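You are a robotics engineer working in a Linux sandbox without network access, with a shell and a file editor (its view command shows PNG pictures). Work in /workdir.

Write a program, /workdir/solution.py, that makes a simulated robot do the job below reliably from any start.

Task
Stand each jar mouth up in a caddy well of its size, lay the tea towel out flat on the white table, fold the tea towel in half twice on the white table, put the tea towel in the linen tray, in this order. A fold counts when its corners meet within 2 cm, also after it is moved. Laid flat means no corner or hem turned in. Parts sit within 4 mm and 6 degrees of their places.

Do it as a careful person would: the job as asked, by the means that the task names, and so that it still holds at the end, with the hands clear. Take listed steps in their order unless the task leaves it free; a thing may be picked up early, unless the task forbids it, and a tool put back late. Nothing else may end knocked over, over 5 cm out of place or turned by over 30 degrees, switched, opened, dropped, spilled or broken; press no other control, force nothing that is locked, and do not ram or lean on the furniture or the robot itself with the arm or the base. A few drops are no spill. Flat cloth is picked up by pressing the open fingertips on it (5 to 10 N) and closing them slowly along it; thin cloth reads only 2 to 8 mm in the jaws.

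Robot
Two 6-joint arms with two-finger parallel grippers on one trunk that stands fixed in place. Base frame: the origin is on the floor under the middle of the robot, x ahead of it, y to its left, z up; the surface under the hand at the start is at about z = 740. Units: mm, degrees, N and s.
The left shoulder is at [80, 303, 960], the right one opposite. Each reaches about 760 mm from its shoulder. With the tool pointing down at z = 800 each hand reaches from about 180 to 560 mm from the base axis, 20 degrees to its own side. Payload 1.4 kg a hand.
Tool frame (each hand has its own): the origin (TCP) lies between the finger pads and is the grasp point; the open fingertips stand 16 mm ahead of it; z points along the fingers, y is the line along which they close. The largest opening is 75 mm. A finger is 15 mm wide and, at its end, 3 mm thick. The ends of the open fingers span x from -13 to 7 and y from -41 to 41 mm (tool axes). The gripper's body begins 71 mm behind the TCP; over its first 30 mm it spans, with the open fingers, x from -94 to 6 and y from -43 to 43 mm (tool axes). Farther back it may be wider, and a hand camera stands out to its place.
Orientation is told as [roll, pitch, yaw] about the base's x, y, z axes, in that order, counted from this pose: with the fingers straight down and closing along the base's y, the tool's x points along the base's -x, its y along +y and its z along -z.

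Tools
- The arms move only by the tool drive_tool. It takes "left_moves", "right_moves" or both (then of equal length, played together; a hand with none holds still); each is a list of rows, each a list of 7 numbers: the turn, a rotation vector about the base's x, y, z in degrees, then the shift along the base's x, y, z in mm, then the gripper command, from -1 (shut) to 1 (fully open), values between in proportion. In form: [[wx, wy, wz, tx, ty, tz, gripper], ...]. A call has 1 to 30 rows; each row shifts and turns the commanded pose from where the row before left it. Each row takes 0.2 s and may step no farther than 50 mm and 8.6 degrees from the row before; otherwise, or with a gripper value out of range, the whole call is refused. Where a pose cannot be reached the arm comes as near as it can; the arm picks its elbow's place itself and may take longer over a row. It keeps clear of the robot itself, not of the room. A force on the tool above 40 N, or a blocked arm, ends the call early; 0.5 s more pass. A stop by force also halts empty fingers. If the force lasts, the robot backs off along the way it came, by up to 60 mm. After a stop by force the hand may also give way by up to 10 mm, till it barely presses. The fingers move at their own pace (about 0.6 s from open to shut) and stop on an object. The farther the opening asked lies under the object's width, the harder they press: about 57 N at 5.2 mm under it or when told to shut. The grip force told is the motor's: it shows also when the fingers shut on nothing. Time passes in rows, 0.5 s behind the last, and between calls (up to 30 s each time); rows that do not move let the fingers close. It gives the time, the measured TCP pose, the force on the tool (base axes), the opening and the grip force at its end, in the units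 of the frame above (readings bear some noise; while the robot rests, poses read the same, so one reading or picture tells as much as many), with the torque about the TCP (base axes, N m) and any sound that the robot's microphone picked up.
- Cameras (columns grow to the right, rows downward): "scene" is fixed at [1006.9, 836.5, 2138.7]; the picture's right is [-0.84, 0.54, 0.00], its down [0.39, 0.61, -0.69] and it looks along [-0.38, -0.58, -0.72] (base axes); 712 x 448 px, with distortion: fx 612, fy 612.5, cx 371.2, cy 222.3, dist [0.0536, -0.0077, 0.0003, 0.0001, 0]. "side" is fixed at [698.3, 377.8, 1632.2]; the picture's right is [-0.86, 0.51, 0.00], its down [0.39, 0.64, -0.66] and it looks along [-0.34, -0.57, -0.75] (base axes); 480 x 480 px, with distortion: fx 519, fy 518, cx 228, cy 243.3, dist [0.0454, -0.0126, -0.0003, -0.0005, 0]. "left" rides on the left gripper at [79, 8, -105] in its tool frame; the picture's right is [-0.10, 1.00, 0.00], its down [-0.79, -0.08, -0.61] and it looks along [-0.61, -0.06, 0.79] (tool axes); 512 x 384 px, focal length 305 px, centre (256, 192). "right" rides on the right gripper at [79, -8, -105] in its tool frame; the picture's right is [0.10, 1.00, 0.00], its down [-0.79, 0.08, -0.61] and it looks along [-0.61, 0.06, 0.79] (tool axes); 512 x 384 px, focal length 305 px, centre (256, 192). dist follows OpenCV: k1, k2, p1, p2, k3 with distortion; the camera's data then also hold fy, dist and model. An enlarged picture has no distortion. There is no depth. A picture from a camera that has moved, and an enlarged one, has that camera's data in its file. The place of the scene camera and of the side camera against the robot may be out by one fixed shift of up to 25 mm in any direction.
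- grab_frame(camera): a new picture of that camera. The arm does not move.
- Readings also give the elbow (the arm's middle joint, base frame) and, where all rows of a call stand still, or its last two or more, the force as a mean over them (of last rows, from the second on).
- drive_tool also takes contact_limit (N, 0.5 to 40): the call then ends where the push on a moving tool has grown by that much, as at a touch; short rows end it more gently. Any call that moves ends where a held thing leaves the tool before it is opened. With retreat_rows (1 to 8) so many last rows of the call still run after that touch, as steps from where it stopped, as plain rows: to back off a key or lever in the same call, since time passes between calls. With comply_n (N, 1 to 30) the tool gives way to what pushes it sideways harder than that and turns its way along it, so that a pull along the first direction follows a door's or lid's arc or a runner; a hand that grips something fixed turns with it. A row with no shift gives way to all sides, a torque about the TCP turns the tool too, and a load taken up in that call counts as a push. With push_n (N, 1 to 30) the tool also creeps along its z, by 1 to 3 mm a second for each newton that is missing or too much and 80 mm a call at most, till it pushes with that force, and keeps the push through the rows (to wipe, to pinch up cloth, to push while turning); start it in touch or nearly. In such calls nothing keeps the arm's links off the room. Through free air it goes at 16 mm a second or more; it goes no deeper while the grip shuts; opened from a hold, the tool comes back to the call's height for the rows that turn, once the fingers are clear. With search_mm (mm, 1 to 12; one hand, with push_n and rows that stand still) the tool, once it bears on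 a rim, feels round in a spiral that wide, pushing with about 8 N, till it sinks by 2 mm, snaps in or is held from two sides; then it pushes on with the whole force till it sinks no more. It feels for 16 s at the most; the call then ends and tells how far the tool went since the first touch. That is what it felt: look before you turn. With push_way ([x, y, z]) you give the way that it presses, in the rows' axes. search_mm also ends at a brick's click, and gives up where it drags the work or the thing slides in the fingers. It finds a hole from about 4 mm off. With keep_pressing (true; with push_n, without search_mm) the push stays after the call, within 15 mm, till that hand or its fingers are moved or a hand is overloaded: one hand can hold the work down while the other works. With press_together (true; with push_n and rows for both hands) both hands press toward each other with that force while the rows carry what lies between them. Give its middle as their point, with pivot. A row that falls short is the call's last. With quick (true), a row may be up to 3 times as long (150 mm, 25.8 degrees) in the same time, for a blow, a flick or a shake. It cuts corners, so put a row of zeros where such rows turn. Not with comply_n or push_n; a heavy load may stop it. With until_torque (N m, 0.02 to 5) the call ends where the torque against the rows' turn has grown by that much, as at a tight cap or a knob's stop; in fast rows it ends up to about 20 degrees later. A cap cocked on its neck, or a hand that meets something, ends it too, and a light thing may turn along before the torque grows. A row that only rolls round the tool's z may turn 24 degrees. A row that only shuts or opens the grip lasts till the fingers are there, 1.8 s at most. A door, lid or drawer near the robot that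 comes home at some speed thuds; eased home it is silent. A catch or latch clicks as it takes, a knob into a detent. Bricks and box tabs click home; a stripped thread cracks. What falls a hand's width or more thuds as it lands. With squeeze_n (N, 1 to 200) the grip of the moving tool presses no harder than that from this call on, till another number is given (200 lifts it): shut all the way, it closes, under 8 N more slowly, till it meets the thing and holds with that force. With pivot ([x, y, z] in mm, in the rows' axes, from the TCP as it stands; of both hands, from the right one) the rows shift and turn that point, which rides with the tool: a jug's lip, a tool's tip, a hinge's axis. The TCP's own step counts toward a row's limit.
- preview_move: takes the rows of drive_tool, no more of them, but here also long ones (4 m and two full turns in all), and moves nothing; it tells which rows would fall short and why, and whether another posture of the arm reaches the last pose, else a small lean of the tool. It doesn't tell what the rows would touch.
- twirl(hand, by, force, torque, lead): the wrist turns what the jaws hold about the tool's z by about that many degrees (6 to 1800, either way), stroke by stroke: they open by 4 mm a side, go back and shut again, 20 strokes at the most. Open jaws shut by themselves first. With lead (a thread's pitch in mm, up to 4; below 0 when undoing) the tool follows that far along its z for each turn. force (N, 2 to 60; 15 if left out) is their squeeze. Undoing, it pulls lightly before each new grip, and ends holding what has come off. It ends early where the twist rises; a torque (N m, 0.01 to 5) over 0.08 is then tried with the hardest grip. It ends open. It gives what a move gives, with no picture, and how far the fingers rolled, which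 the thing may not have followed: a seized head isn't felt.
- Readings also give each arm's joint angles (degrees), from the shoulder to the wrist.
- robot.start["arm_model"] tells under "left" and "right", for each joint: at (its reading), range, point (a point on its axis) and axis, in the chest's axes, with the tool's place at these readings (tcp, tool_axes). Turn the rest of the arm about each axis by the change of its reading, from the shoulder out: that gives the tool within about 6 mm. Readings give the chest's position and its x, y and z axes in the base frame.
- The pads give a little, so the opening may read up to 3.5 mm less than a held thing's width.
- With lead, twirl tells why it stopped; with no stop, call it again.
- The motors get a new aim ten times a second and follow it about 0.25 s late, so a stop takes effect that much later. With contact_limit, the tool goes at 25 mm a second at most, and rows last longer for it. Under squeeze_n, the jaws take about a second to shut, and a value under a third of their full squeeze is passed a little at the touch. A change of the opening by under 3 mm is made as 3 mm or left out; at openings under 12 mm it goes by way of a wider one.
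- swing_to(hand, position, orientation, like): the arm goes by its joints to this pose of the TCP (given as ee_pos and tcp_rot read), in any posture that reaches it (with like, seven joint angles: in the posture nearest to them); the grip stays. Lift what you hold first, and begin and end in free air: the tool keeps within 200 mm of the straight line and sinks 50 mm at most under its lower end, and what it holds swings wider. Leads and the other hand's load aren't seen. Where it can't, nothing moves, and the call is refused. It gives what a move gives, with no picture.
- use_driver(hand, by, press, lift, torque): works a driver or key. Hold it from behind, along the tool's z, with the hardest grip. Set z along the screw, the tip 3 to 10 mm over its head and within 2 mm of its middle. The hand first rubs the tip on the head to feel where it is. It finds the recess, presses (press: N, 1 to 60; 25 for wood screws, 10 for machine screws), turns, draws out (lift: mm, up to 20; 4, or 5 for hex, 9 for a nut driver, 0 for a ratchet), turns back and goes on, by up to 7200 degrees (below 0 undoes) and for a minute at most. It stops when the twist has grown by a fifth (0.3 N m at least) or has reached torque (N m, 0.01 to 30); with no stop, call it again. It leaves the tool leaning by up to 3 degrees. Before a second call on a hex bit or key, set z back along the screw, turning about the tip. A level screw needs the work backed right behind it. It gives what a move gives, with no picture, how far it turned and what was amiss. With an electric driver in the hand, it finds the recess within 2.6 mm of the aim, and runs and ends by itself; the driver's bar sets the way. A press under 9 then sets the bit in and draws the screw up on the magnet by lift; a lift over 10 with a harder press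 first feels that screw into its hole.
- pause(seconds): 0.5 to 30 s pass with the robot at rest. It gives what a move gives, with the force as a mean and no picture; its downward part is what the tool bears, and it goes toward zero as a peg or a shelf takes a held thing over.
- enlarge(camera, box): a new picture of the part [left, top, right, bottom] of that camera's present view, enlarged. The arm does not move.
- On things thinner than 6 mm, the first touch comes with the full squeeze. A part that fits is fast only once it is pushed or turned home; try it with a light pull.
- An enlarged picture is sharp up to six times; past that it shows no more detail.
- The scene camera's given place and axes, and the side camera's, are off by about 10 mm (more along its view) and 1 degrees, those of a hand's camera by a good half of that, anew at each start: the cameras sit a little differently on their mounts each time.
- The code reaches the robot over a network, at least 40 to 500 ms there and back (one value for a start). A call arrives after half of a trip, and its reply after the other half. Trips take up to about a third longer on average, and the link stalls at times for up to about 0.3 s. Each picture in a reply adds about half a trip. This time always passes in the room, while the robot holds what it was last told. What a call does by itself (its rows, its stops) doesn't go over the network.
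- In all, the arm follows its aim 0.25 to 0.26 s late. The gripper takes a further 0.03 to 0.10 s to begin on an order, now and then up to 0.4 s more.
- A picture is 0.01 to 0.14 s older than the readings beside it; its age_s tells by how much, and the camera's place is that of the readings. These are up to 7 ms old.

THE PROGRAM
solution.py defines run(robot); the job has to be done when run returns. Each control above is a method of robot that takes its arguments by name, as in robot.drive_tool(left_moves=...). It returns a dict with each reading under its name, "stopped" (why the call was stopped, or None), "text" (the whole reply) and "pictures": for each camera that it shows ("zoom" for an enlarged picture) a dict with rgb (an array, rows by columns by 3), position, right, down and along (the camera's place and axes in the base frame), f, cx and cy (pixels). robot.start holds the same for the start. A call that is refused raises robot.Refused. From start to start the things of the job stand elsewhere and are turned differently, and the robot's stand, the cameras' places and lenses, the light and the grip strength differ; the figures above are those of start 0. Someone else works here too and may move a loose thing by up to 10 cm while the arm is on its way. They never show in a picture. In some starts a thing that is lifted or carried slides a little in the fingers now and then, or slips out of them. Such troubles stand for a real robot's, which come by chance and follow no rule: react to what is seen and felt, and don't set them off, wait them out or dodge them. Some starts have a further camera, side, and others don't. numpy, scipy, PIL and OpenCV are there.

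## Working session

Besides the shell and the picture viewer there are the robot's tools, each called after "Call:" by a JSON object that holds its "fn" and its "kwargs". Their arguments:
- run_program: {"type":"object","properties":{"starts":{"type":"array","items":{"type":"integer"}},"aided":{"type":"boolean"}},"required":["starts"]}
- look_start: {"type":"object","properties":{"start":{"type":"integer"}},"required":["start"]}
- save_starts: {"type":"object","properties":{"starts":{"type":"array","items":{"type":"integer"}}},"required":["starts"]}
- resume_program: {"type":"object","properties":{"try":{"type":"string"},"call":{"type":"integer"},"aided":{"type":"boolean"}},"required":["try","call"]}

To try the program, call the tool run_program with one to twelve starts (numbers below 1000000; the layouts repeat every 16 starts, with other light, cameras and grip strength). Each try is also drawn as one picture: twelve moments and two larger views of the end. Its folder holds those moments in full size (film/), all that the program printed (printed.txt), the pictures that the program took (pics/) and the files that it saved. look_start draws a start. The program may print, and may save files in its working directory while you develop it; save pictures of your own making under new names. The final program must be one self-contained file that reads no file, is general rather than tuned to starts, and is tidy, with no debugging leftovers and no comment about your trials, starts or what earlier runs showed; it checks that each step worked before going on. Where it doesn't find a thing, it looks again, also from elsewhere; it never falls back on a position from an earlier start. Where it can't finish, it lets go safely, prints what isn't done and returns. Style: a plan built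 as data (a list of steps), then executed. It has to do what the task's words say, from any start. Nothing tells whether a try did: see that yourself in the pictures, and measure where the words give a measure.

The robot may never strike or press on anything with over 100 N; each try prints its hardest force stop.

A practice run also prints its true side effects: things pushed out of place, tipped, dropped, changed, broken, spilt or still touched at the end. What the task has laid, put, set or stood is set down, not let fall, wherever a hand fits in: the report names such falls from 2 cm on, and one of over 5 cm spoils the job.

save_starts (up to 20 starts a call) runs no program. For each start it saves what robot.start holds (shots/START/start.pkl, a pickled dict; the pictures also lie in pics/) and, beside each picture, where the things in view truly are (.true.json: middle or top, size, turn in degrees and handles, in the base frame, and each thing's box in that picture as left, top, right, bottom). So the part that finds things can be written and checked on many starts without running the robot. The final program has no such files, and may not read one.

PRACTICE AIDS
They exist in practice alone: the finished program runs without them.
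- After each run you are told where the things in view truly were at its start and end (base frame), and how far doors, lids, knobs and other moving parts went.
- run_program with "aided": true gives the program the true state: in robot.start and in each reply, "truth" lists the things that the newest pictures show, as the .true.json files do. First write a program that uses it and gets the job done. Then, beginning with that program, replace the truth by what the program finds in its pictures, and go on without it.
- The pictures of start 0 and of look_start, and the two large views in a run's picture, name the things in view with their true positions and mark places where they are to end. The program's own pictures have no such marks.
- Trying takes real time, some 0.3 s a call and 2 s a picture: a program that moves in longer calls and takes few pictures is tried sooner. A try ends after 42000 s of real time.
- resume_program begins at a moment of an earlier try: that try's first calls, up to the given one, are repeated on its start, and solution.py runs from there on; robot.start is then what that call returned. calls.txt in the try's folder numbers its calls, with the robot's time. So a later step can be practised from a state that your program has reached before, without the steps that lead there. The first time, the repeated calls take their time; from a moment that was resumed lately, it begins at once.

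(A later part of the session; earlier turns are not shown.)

View /workdir/view/a.png

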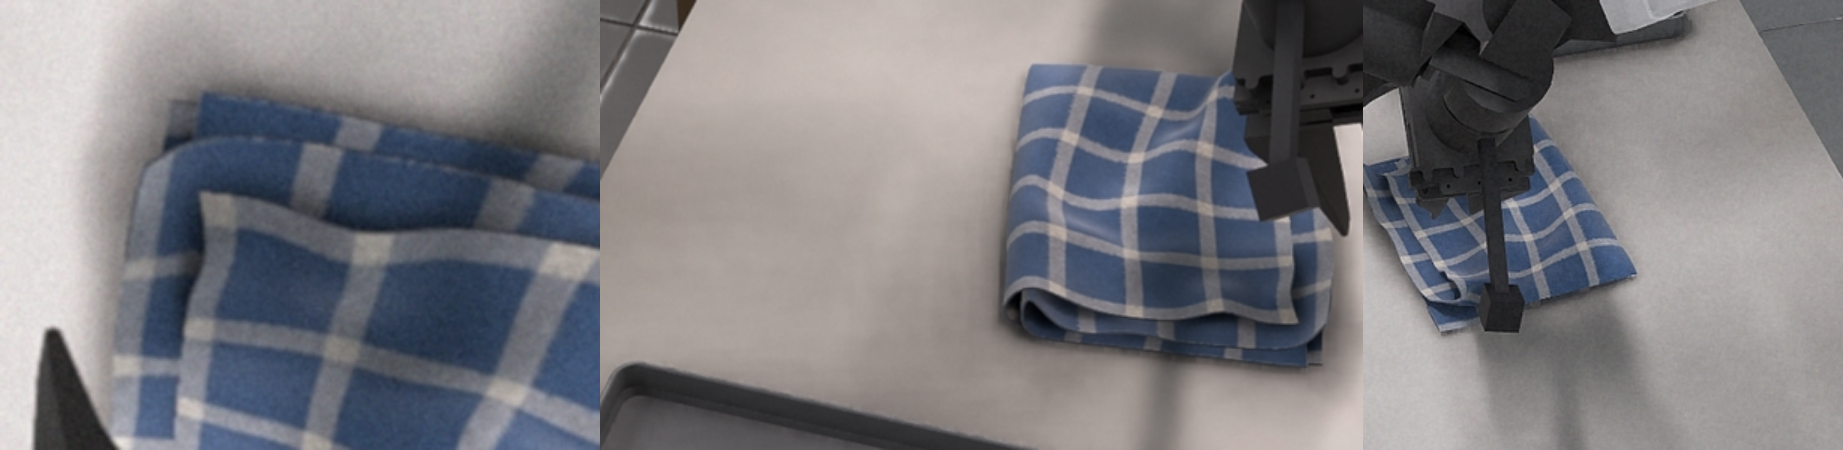

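```bash
cd /workdir; wc -l src/*.py dev/kit*.py dev/x_*.py
```

```text
   106 src/00_head.py
   195 src/10_arm.py
   143 src/20_rig.py
   144 src/30_view.py
   250 src/35_calib.py
   148 src/40_find.py
   145 src/42_jars_see.py
    99 src/43_close.py
    80 src/45_room.py
   160 src/50_station.py
   173 src/55_survey.py
   119 src/60_jar_plan.py
   252 src/62_jar_move.py
   183 src/70_towel_see.py
   255 src/72_towel_haul.py
   292 src/74_towel_steps.py
    41 src/80_plan.py
    45 dev/kit.py
    81 dev/kit2.py
    27 dev/kit3.py
    18 dev/x_calib.py
    50 dev/x_full.py
     6 dev/x_jars.py
     6 dev/x_r.py
    23 dev/x_r1.py
    23 dev/x_r2.py
     6 dev/x_r3.py
    55 dev/x_smoke.py
    11 dev/x_smoke2.py
    17 dev/x_towel.py
  3153 total
```

```bash
cd /workdir; cat src/70*.py src/72*.py
```

```text
# -------------------------------------------------------------------------------- seeing the towel

TOWEL_LENGTH, TOWEL_WIDTH, CLOTH_Z = 388.0, 310.0, TABLE_Z + 2
TOWEL_AREA = TOWEL_LENGTH * TOWEL_WIDTH
OUTLINE_STEP = 4.0


def blue_cells(grid, view, shown):
    """Those of the cells shown that are clearly bluer than the white table, with the stripes between them."""
    shade = np.log(grid.map(view, blur(view.rgb, 0.8), CLOTH_Z) + 12)
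    tint = shade[..., 2] - shade[..., 0]
    tint -= np.clip(np.percentile(np.append(tint[shown], 0), 25), -0.25, 0.08)
    level = np.clip(0.45 * np.median(np.append(tint[shown & (tint > 0.2)], 1)), 0.14, 0.22)
    blue = cv2.morphologyEx(np.uint8(shown & (tint > level)), cv2.MORPH_OPEN, disc(1))
    return cv2.morphologyEx(blue, cv2.MORPH_CLOSE, disc(7))


def shaded_cells(grid, eye, box, top):
    """The cells of the table that a box covers or hides from an eye."""
    corners = at_height(box.corners, top)
    shadow = eye + (corners - eye) * (eye[2] - TABLE_Z) / max(eye[2] - top, 20)
    hull = cv2.convexHull(grid.to_cells(np.vstack([corners, shadow])).astype(np.int32))
    return cv2.fillConvexPoly(np.zeros(grid.points.shape[:2], np.uint8), hull, 1) > 0


def thread_directions(colours):
    """The direction of the towel's check in each cell, as a complex number of four times its angle."""
    down, right = np.gradient(blur(np.log(colours[..., 0] + 20), 1.0))
    slope = right + 1j * down
    return slope ** 4 / (abs(slope) ** 3 + 1e-9)


def cloth_and_bare(room, grid, view):
    """The cells in which a view shows the towel, and those in which it shows that the towel is not."""
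    shown = grid.shown(view, CLOTH_Z) & ~shaded_cells(grid, view.position, room.caddy, SAFE_HEIGHT)
    blue = blue_cells(grid, view, shown & (room.table.outside(grid.points) < -5))
    return blue, cv2.erode(np.uint8(shown), disc(3)) & (1 - blue)


def side_lengths(corners):
    return norm(np.roll(corners, -1, axis=0) - corners)


def evenly_spaced(ring):
    ring = np.vstack([ring, ring[0]])
    way = np.concatenate([[0], np.cumsum(norm(np.diff(ring, axis=0)))])
    return resample(ring, way, np.arange(0, way[-1] + 1e-6, OUTLINE_STEP))


def with_pale_border(outline, views):
    """The outline of the blue, widened as far as the stripes that cross it go on."""
    def smooth(values, length):
        return gaussian_filter1d(values, length / OUTLINE_STEP, axis=0, mode="wrap")

    outline, offsets = smooth(outline, 3), np.arange(-5.0, 14)
    normals = left_of(unit(np.roll(outline, 3, axis=0) - np.roll(outline, -3, axis=0)))
    points = at_height(outline[:, None] + offsets[:, None] * normals[:, None], CLOTH_Z)
    echo = np.zeros(points.shape[:2])
    for view in views:
        red = sample(np.where(view.unhidden(), np.log(view.rgb[..., 0] + np.float32(20)), np.nan), view.project(points))
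        stripes = red - smooth(red, 10)
        echo += np.where(np.isfinite(stripes).all(axis=1, keepdims=True), stripes * stripes[:, :1], 0)
    echo = smooth(echo, 14)
    border = np.minimum.accumulate(echo > 0.3 * echo[:, :1], axis=1).sum(axis=1) + offsets[0] - 1
    return evenly_spaced(outline + median_filter(np.maximum(border, 0), 21, mode="wrap")[:, None] * normals)


@dataclass
class Hem:
    """A straight stretch of the outline; `flaw` tells by how much it is unlike a whole side of the towel."""
    start: np.ndarray
    end: np.ndarray
    alignment: float
    flaw: float


class Towel:
    """The towel's outline on the table, anticlockwise: where some view shows it and none shows bare table."""

    def __init__(self, room, views):
        self.room, self.views, self.grid = room, views, Grid(room.table.middle, 560, 2)
        grid = self.grid
        cloth, bare = np.max([cloth_and_bare(room, grid, view) for view in views], axis=0)
        blue = cv2.morphologyEx(cv2.morphologyEx(cloth & (1 - bare), cv2.MORPH_OPEN, disc(1)), cv2.MORPH_CLOSE, disc(7))
        contours, _ = cv2.findContours(blue, cv2.RETR_EXTERNAL, cv2.CHAIN_APPROX_NONE)
        contour = max(contours, key=cv2.contourArea, default=np.zeros((1, 1, 2), np.int32))[::-1, 0]
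        self.share_seen = cv2.dilate(bare, disc(5))[contour[:, 1], contour[:, 0]].mean()
        self.outline = with_pale_border(evenly_spaced(at_height(grid.to_room(contour), TABLE_Z)), views)
        self.area = cv2.contourArea(np.float32(self.outline[:, :2]))
        self.mask = cv2.fillPoly(0 * blue, [np.rint(grid.to_cells(self.outline)).astype(np.int32)], 1)
        self.points = at_height(grid.points[self.mask > 0], TABLE_Z)
        self.middle, self.footprint = self.points.mean(axis=0), grid.points[::7, ::7][self.mask[::7, ::7] > 0]

    def depth(self, points):
        """How far points lie inside the outline."""
        inside = cv2.distanceTransform(self.mask, cv2.DIST_L2, 5)
        return self.grid.cell * sample(inside, self.grid.to_cells(points), 0)

    def has_moved(self, view):
        """Whether a view shows bare table where the towel was, or, if that lay flat, cloth beside it."""
        cloth, bare = cloth_and_bare(self.room, self.grid, view)
        beside = 1 - cv2.dilate(self.mask, disc(14 if self.raggedness < 15 else 60))
        return (bare & cv2.erode(self.mask, disc(11)) | cloth & beside & cv2.dilate(self.mask, disc(40))).sum() > 200

    @property
    def sides(self):
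        """The lengths of the sides, in two pairs of a short and a long one."""
        return np.sort(side_lengths(self.corners).reshape(2, 2))

    @property
    def raggedness(self):
        """How far the outline strays from the four-sided figure that fits it."""
        sides = np.linspace(self.corners, np.roll(self.corners, -1, axis=0), 80).reshape(-1, 1, 3)
        distances = norm(sides - self.outline)
        return max(distances.min(axis=0).max(), distances.min(axis=1).max())

    def tips(self):
        """The points of the outline that stand out most, the farthest first."""
        tips = []
        for point in self.outline[np.argsort(-norm(self.outline - self.middle))]:
            if all(norm(point - tip) > 110 for tip in tips):
                tips.append(point)
        return tips

    def hems(self):
        """The straight stretches of the outline, with how well each runs along the check."""
        count, spans = len(self.outline), np.arange(int(1.4 * TOWEL_LENGTH / OUTLINE_STEP))
        ahead = self.outline[(np.arange(count)[:, None] + spans) % count] - self.outline[:, None]
        bulge = np.tril(abs(left_of(unit(ahead)) @ np.swapaxes(ahead, 1, 2))).max(axis=2)
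        merit = (norm(ahead) - 3 * bulge) * (bulge < 3 + 0.04 * norm(ahead))
        threads, hems = self.grid.merge(self.views, CLOTH_Z, thread_directions)[self.mask > 0], []
        while merit.max() > 110:
            first, span = np.unravel_index(merit.argmax(), merit.shape)
            start, along, length = self.outline[first], unit(ahead[first, span]), norm(ahead[first, span])
            offset = (np.arange(count)[:, None] - first) % count
            merit[(offset < span - 3) | (offset + spans > count + 3)] = 0
            x, y = (self.points - start) @ along, (self.points - start) @ left_of(along)
            band = threads[(x > 0) & (x < length) & (y > bulge[first, span] + 5) & (y < 70)]
            alignment = (band.sum() * np.exp(-4j * bearing(along))).real / (abs(band).sum() + 1e-9)
            overhang = np.ptp(np.append(x[y < 60], [0, length])) - length
            shortfall = min(abs(length + 8 - side) for side in (TOWEL_WIDTH, TOWEL_LENGTH))
            hems.append(Hem(start, start + length * along, alignment, overhang + shortfall))
        return hems

    @cached_property
    def corners(self):
        """The corners, anticlockwise, of the four-sided figure that fits the outline."""
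        corners = at_height(cv2.boxPoints(cv2.minAreaRect(np.float32(self.outline[:, :2]))), TABLE_Z)
        for _ in range(3):
            normals = left_of(unit(np.roll(corners, -1, axis=0) - corners))
            nearest = abs(self.outline @ normals.T - (corners * normals).sum(axis=1)).argmin(axis=1)
            if np.bincount(nearest, minlength=4).min() < 5:
                break
            lines = np.array([cv2.fitLine(np.float32(self.outline[nearest == side, :2]), cv2.DIST_HUBER, 0, 0.01, 0.01)
                              for side in range(4)])[..., 0]
            lines = np.cross(at_height(lines[:, 2:], 1.0), at_height(lines, 0.0))
            crossings = np.cross(np.roll(lines, 1, axis=0), lines)
            if abs(crossings[:, 2]).min() < 0.7:
                break
            corners = at_height(crossings / crossings[:, 2:], TABLE_Z)
        return corners


def see_towel(station, near=None):
    """Looks for the towel around some points, and all over the table if it is not wholly there."""
    room, views = station.room, []
    for attempt in range(4):
        points = table_points(room.table, 45)
        if near is not None:
            points = points[norm(points[:, None, :2] - near[:, :2]).min(axis=1) < 70]
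        views += station.overlook(station.arms, points)
        if attempt == 1:
            station.park(showing=points)
        if attempt < 2:
            views += station.watch(surroundings(points, 40))
        towel = Towel(room, views)
        near = towel.footprint if towel.area > 0.1 * TOWEL_AREA else None
        if near is not None and towel.share_seen > 0.98 - 0.15 * attempt:
            room.towel = near
            return towel
    raise Trouble("the tea towel is not in sight")


# ------------------------------------------------------------------------------- hauling the towel

HOVER, NEAR, LOOSE_HOLD = 70.0, 20.0, 20.0
HAND_ANGLES = [np.array([0, 180]) * DEG, np.arange(-75, 76, 15) * DEG,
               np.arange(-70, 91, 10) * DEG, np.arange(-60, 61, 15) * DEG]
SUBSTEPS, TOP = 6, 4


@dataclass
class Pinch:
    """How the fingers take up cloth and put it down.

    They come down this far open, with their middle `lead` outward of the point at which they meet,
    press with `force`, and stay open by `bulk` at least when they have caught enough.
    `strictness` tells how much the direction in which they close matters, `within` how much the
    place does. They draw the cloth over the table by `drag` and let go at the height `drop`.
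    """
    opening: float
    lead: float
    strictness: float
    within: float
    drop: float
    drag: float = 70.0
    force: float = 4.0
    bulk: float = 1.4
    cant: float = 0.0


# A light pinch with both fingers on the cloth takes the top layer alone.
CORNER_PINCH = Pinch(opening=50, lead=25, strictness=3, within=6, drop=28)
TIP_PINCH = Pinch(opening=54, lead=27, strictness=0.5, within=10, drop=28)
PEELING_PINCH = Pinch(opening=42, lead=0, strictness=3, within=4, drop=25)
FIRST_FOLD_PINCH = Pinch(opening=46, lead=0, strictness=6, within=2.5, drop=13, drag=120)
SECOND_FOLD_PINCH = Pinch(opening=56, lead=0, strictness=12, within=2.5, drop=15, drag=140, force=12, bulk=3)
RESTING_TOUCH = Pinch(opening=14, lead=0, strictness=0.1, within=15, drop=0, force=2)
TOWING_PINCH = Pinch(opening=54, lead=27, strictness=6, within=4, drop=16, force=8, bulk=3)


@dataclass
class Pull:
    """What one hand does with the towel.

    The fingers meet at the first point of the track, let go at its last point and then move on by
    `sweep`. `outward` is the heading of the line of the fingers that is wanted at each point.
    """
    arm: Arm
    track: np.ndarray
    outward: np.ndarray
    sweep: np.ndarray
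    kind: Pinch = None


def canted_attitude(yaw, lean, cant):
    return turn_about(2, yaw) @ turn_about(0, cant) @ attitude(0, lean)


def cheapest_sequence(costs, axes, weight):
    """The cheapest way through one grid of costs after the other; steps cost their square.

    It never moves along the first axis. Returns the cost and the values of the axes on the way.
    """
    totals = [costs[0]]
    for cost in costs[1:]:
        total = totals[-1]
        for index, axis in enumerate(axes[1:], 1):
            steps = weight * (axis[:, None] - axis) ** 2
            total = np.moveaxis((np.moveaxis(total, index, -1)[..., None] + steps).min(axis=-2), -1, index)
        totals.append(total + cost)
    grid = np.stack(np.meshgrid(*axes, indexing="ij"), axis=-1).reshape(-1, len(axes))
    way = [grid[totals[-1].argmin()]]
    for total in totals[-2::-1]:
        steps = np.where(grid[:, 0] == way[0][0], weight * norm(grid - way[0]) ** 2, np.inf)
        way.insert(0, grid[(total.ravel() + steps).argmin()])
    return totals[-1].min(), np.array(way)


class Haul:
    """One or two hands pinch the towel, take it along their tracks and let go of it."""

    def __init__(self, station, pulls, kind, stretching=False):
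        self.kind = kind
        self.station, self.rig, self.room, self.stretching = station, station.rig, station.room, stretching
        self.pulls, self.paths, costs = pulls, {}, {}
        for pull in pulls * len(pulls):
            costs[pull.arm], self.paths[pull.arm] = self.steer(pull)
            self.cost = sum(costs.values())
            if self.cost > 1e3 or len(self.paths) == len(pulls) and self.mutual_gap > 20:
                return
        self.cost += 1e3 * (self.mutual_gap < 8)

    @property
    def mutual_gap(self):
        if len(self.paths) < 2:
            return np.inf
        (arm, path), (other, other_path) = self.paths.items()
        return gap_between(arm, path, other, other_path, (self.kind.opening,) * 2).min()

    def steer(self, pull):
        """The cost and the joint path of the best attitudes of a hand along its track."""
        arm, other, kind = pull.arm, self.rig.other(pull.arm), pull.kind or self.kind
        spot, beyond = pull.track[0] + kind.lead * heading(pull.outward[0]), pull.track[-1] + pull.sweep
        tips = np.vstack([spot + HOVER * UP, spot, pull.track[1:], beyond, beyond + HOVER * UP])
        yaws = np.pad(pull.outward, (1, 2), mode="edge") + np.pi / 2
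        flip, twist, lean, cant = np.meshgrid(*HAND_ANGLES, indexing="ij")
        costs = []
        for index, (tip, yaw) in enumerate(zip(tips, yaws)):
            joints = arm.reach_tip(tip, canted_attitude(yaw + flip + twist, lean, cant + kind.cant * np.cos(flip)))
            margin = 6 + 2 * arm.slack(joints) / DEG
            usable = (margin > 6) & ((index != 1) | (cant == 0))
            for opening in np.linspace(kind.opening, 0, 4 if index == 1 else 1):
                margin[usable] = np.minimum(margin[usable], self.room.clearance(arm, joints[usable], opening) - 4)
            usable &= margin > 0
            if not usable.any():
                return np.inf, None
            if other in self.paths:
                gaps = gap_between(arm, joints[usable], other, self.paths[other][index * SUBSTEPS], (self.kind.opening,) * 2)
                margin[usable] = np.minimum(margin[usable], np.maximum(gaps - 14, (gaps - 14) / 6))
            at_rest = index in (1, len(tips) - 3)
            posture = (kind.strictness * twist ** 2 + cant ** 2 + 0.3 * lean ** 2) * (3 if at_rest else 0.3)
            costs.append(np.where(usable, 3 * np.exp(-np.maximum(margin, -20) / 7) + posture, 1e4))
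        cost, angles = cheapest_sequence(costs, HAND_ANGLES, 2.0)
        angles[:, 3] += kind.cant * np.cos(angles[:, 0])
        angles[:, 0] += yaws
        stations = np.arange(len(tips)) * SUBSTEPS
        tips, angles = (resample(values, stations, np.arange(stations[-1] + 1)) for values in (tips, angles))
        path = arm.reach_tip(tips, canted_attitude(angles[:, :2].sum(axis=1), angles[:, 2], angles[:, 3]))
        is_sound = (arm.slack(path).min() > -2.5 * DEG and abs(np.diff(path, axis=0)).max() < 20 * DEG
                    and self.room.clearance(arm, path, kind.opening).min() > 2)
        return cost + 1e3 * (not is_sound), path

    def shifted(self, arm, index, shift):
        """An arm's posture at a point or part of its path, with the hand shifted."""
        return arm.shift_tip(self.paths[arm][index], shift)

    def approach(self, towel):
        station = self.station
        station.park(*[arm for arm in station.arms if arm not in self.paths] or [self.pulls[1].arm])
        for arm, path in self.paths.items():
            arm.opening = self.kind.opening
            station.travel(arm, path[0], rest=2)
        if any(map(towel.has_moved, station.watch(surroundings(towel.outline, 60)))):
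            raise Trouble("the tea towel has been moved")

    def press(self, arms, force):
        """Presses open fingertips on their spots; those that come down beside them try again."""
        shifts = {arm: np.zeros(3) for arm in arms}
        for attempt in range(4):
            self.rig.follow({arm: straight(arm, arm.joints, self.shifted(arm, SUBSTEPS, shift + NEAR * UP))
                             for arm, shift in shifts.items()}, speed=0.4, rest=0)
            self.rig.follow({arm: [self.shifted(arm, SUBSTEPS, shift - 3 * UP)] for arm, shift in shifts.items()},
                            speed=0.15, press=force, rest=2)
            misses = {arm: at_height(arm.tip - arm.tip_at(self.paths[arm][SUBSTEPS]), 0.0) for arm in shifts}
            shifts = {arm: shifts[arm] - 0.8 * miss for arm, miss in misses.items() if norm(miss) > self.kind.within + attempt}
            if not shifts:
                return

    def gather(self, arms):
        """Closes pressed fingers slowly along the cloth, keeping up the push, and lifts them a little."""
        rig, kind, aims = self.rig, self.kind, {}
        for pull in self.pulls:
            arm, line = pull.arm, at_height(pull.arm.pose[1][:, 1], 0.0)
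            inward = arm.shift_tip(arm.joints, -kind.lead * line * (line @ heading(pull.outward[0]))) - arm.joints
            aims[arm] = arm.aim + np.outer(np.linspace(0.3, 1, 5), inward)
        with suppress(Slip):
            rig.send({arm: aims[arm] for arm in arms}, np.linspace(kind.opening, LOOSE_HOLD, 5))
        for opening in (LOOSE_HOLD, 0.0):
            for _ in range(3):
                with suppress(Slip):
                    rig.send({arm: aims[arm][[-1, -1]] for arm in arms}, [opening] * 2)
                    break
        with suppress(Slip):
            rig.follow({arm: [arm.shift_tip(arm.joints, 10 * UP)] for arm in arms}, rest=2)

    def pinch(self):
        """Takes up the cloth, trying again and harder where the fingers catch too little."""
        rig, arms, kind = self.rig, list(self.paths), self.kind
        for attempt in range(4):
            self.press(arms, kind.force + 1.5 * attempt)
            self.gather(arms)
            arms = [arm for arm in arms if arm.width < kind.bulk]
            if not arms:
                return
            rig.follow({arm: [self.shifted(arm, SUBSTEPS, NEAR * UP)] for arm in arms}, speed=0.3)
            rig.set_jaws(dict.fromkeys(arms, kind.opening))
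        raise Trouble("the fingers do not catch the towel")

    def advance(self, first, last, speed=0.6):
        """Follows a part of the paths; cloth that slips from one hand in the air is still laid down by the other."""
        parts = {arm: path[first:last + 1] for arm, path in self.paths.items()}
        try:
            self.rig.follow(parts, speed, rest=2)
        except Slip:
            reached = first + sum(norm(part - arm.joints) for arm, part in parts.items()).argmin()
            if reached < 2.5 * SUBSTEPS:
                raise
            self.advance(reached, last, speed)

    def span(self, index):
        return norm(np.subtract(*(arm.tip_at(path[index]) for arm, path in self.paths.items())))

    def stretch(self, first, last):
        """Parts the hands along their paths till the cloth holds them back, and keeps them that far apart."""
        one, two = self.paths
        steps = int(np.clip(np.ceil((self.span(last) - self.span(first)) / 35), 1, last - first))
        for index in np.linspace(first, last, steps + 1)[1:].round().astype(int):
            self.advance(index, index, speed=0.3)
            if self.span(index) - norm(one.tip - two.tip) > 22:
                break
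        inward = unit(two.tip - one.tip) * max(self.span(last) - norm(one.tip - two.tip), 0) / 2
        for arm, shift in ((one, inward), (two, -inward)):
            self.paths[arm][last:] = self.shifted(arm, slice(last, None), shift)

    def carry(self):
        first, top, last = 2 * SUBSTEPS, (TOP + 1) * SUBSTEPS, -2 * SUBSTEPS - 1
        if self.stretching:
            self.advance(first, top)
            first = top + SUBSTEPS
            self.stretch(top, first)
        self.advance(first, last)
        self.rig.settle({arm: path[last] for arm, path in self.paths.items()}, within=6, tries=1)

    def release(self):
        self.rig.set_jaws(dict.fromkeys(self.paths, self.kind.opening))
        self.rig.follow({arm: path[-2 * SUBSTEPS:] for arm, path in self.paths.items()}, speed=0.4)

    def run(self, towel):
        self.approach(towel)
        self.pinch()
        self.carry()
        self.release()


class Slide(Haul):
    """Fingertips that rest on the towel move all its layers over the table together."""

    def run(self, towel):
        self.approach(towel)
        self.press(list(self.paths), self.kind.force)
        self.rig.follow({arm: path[SUBSTEPS:-2 * SUBSTEPS] for arm, path in self.paths.items()},
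                        speed=0.4, press=self.kind.force, rest=2, sliding=True)
        self.rig.follow({arm: arm.shift_tip(np.tile(arm.joints, (3, 1)), np.outer([15, 40, HOVER], UP)) for arm in self.paths}, speed=0.4)


def best_haul(station, options, enough=3):
    """The best of the first few options that the arms can carry out; each is a cost and what makes a haul."""
    found = []
    for cost, pulls, kind, *rest in sorted(options, key=lambda option: option[0]):
        haul = (Slide if kind is RESTING_TOUCH else Haul)(station, pulls, kind, *rest)
        if haul.cost < 1e3:
            found.append((cost + haul.cost, haul))
        if len(found) == enough:
            break
    return min(found, key=lambda option: option[0], default=(0, None))[1]
```

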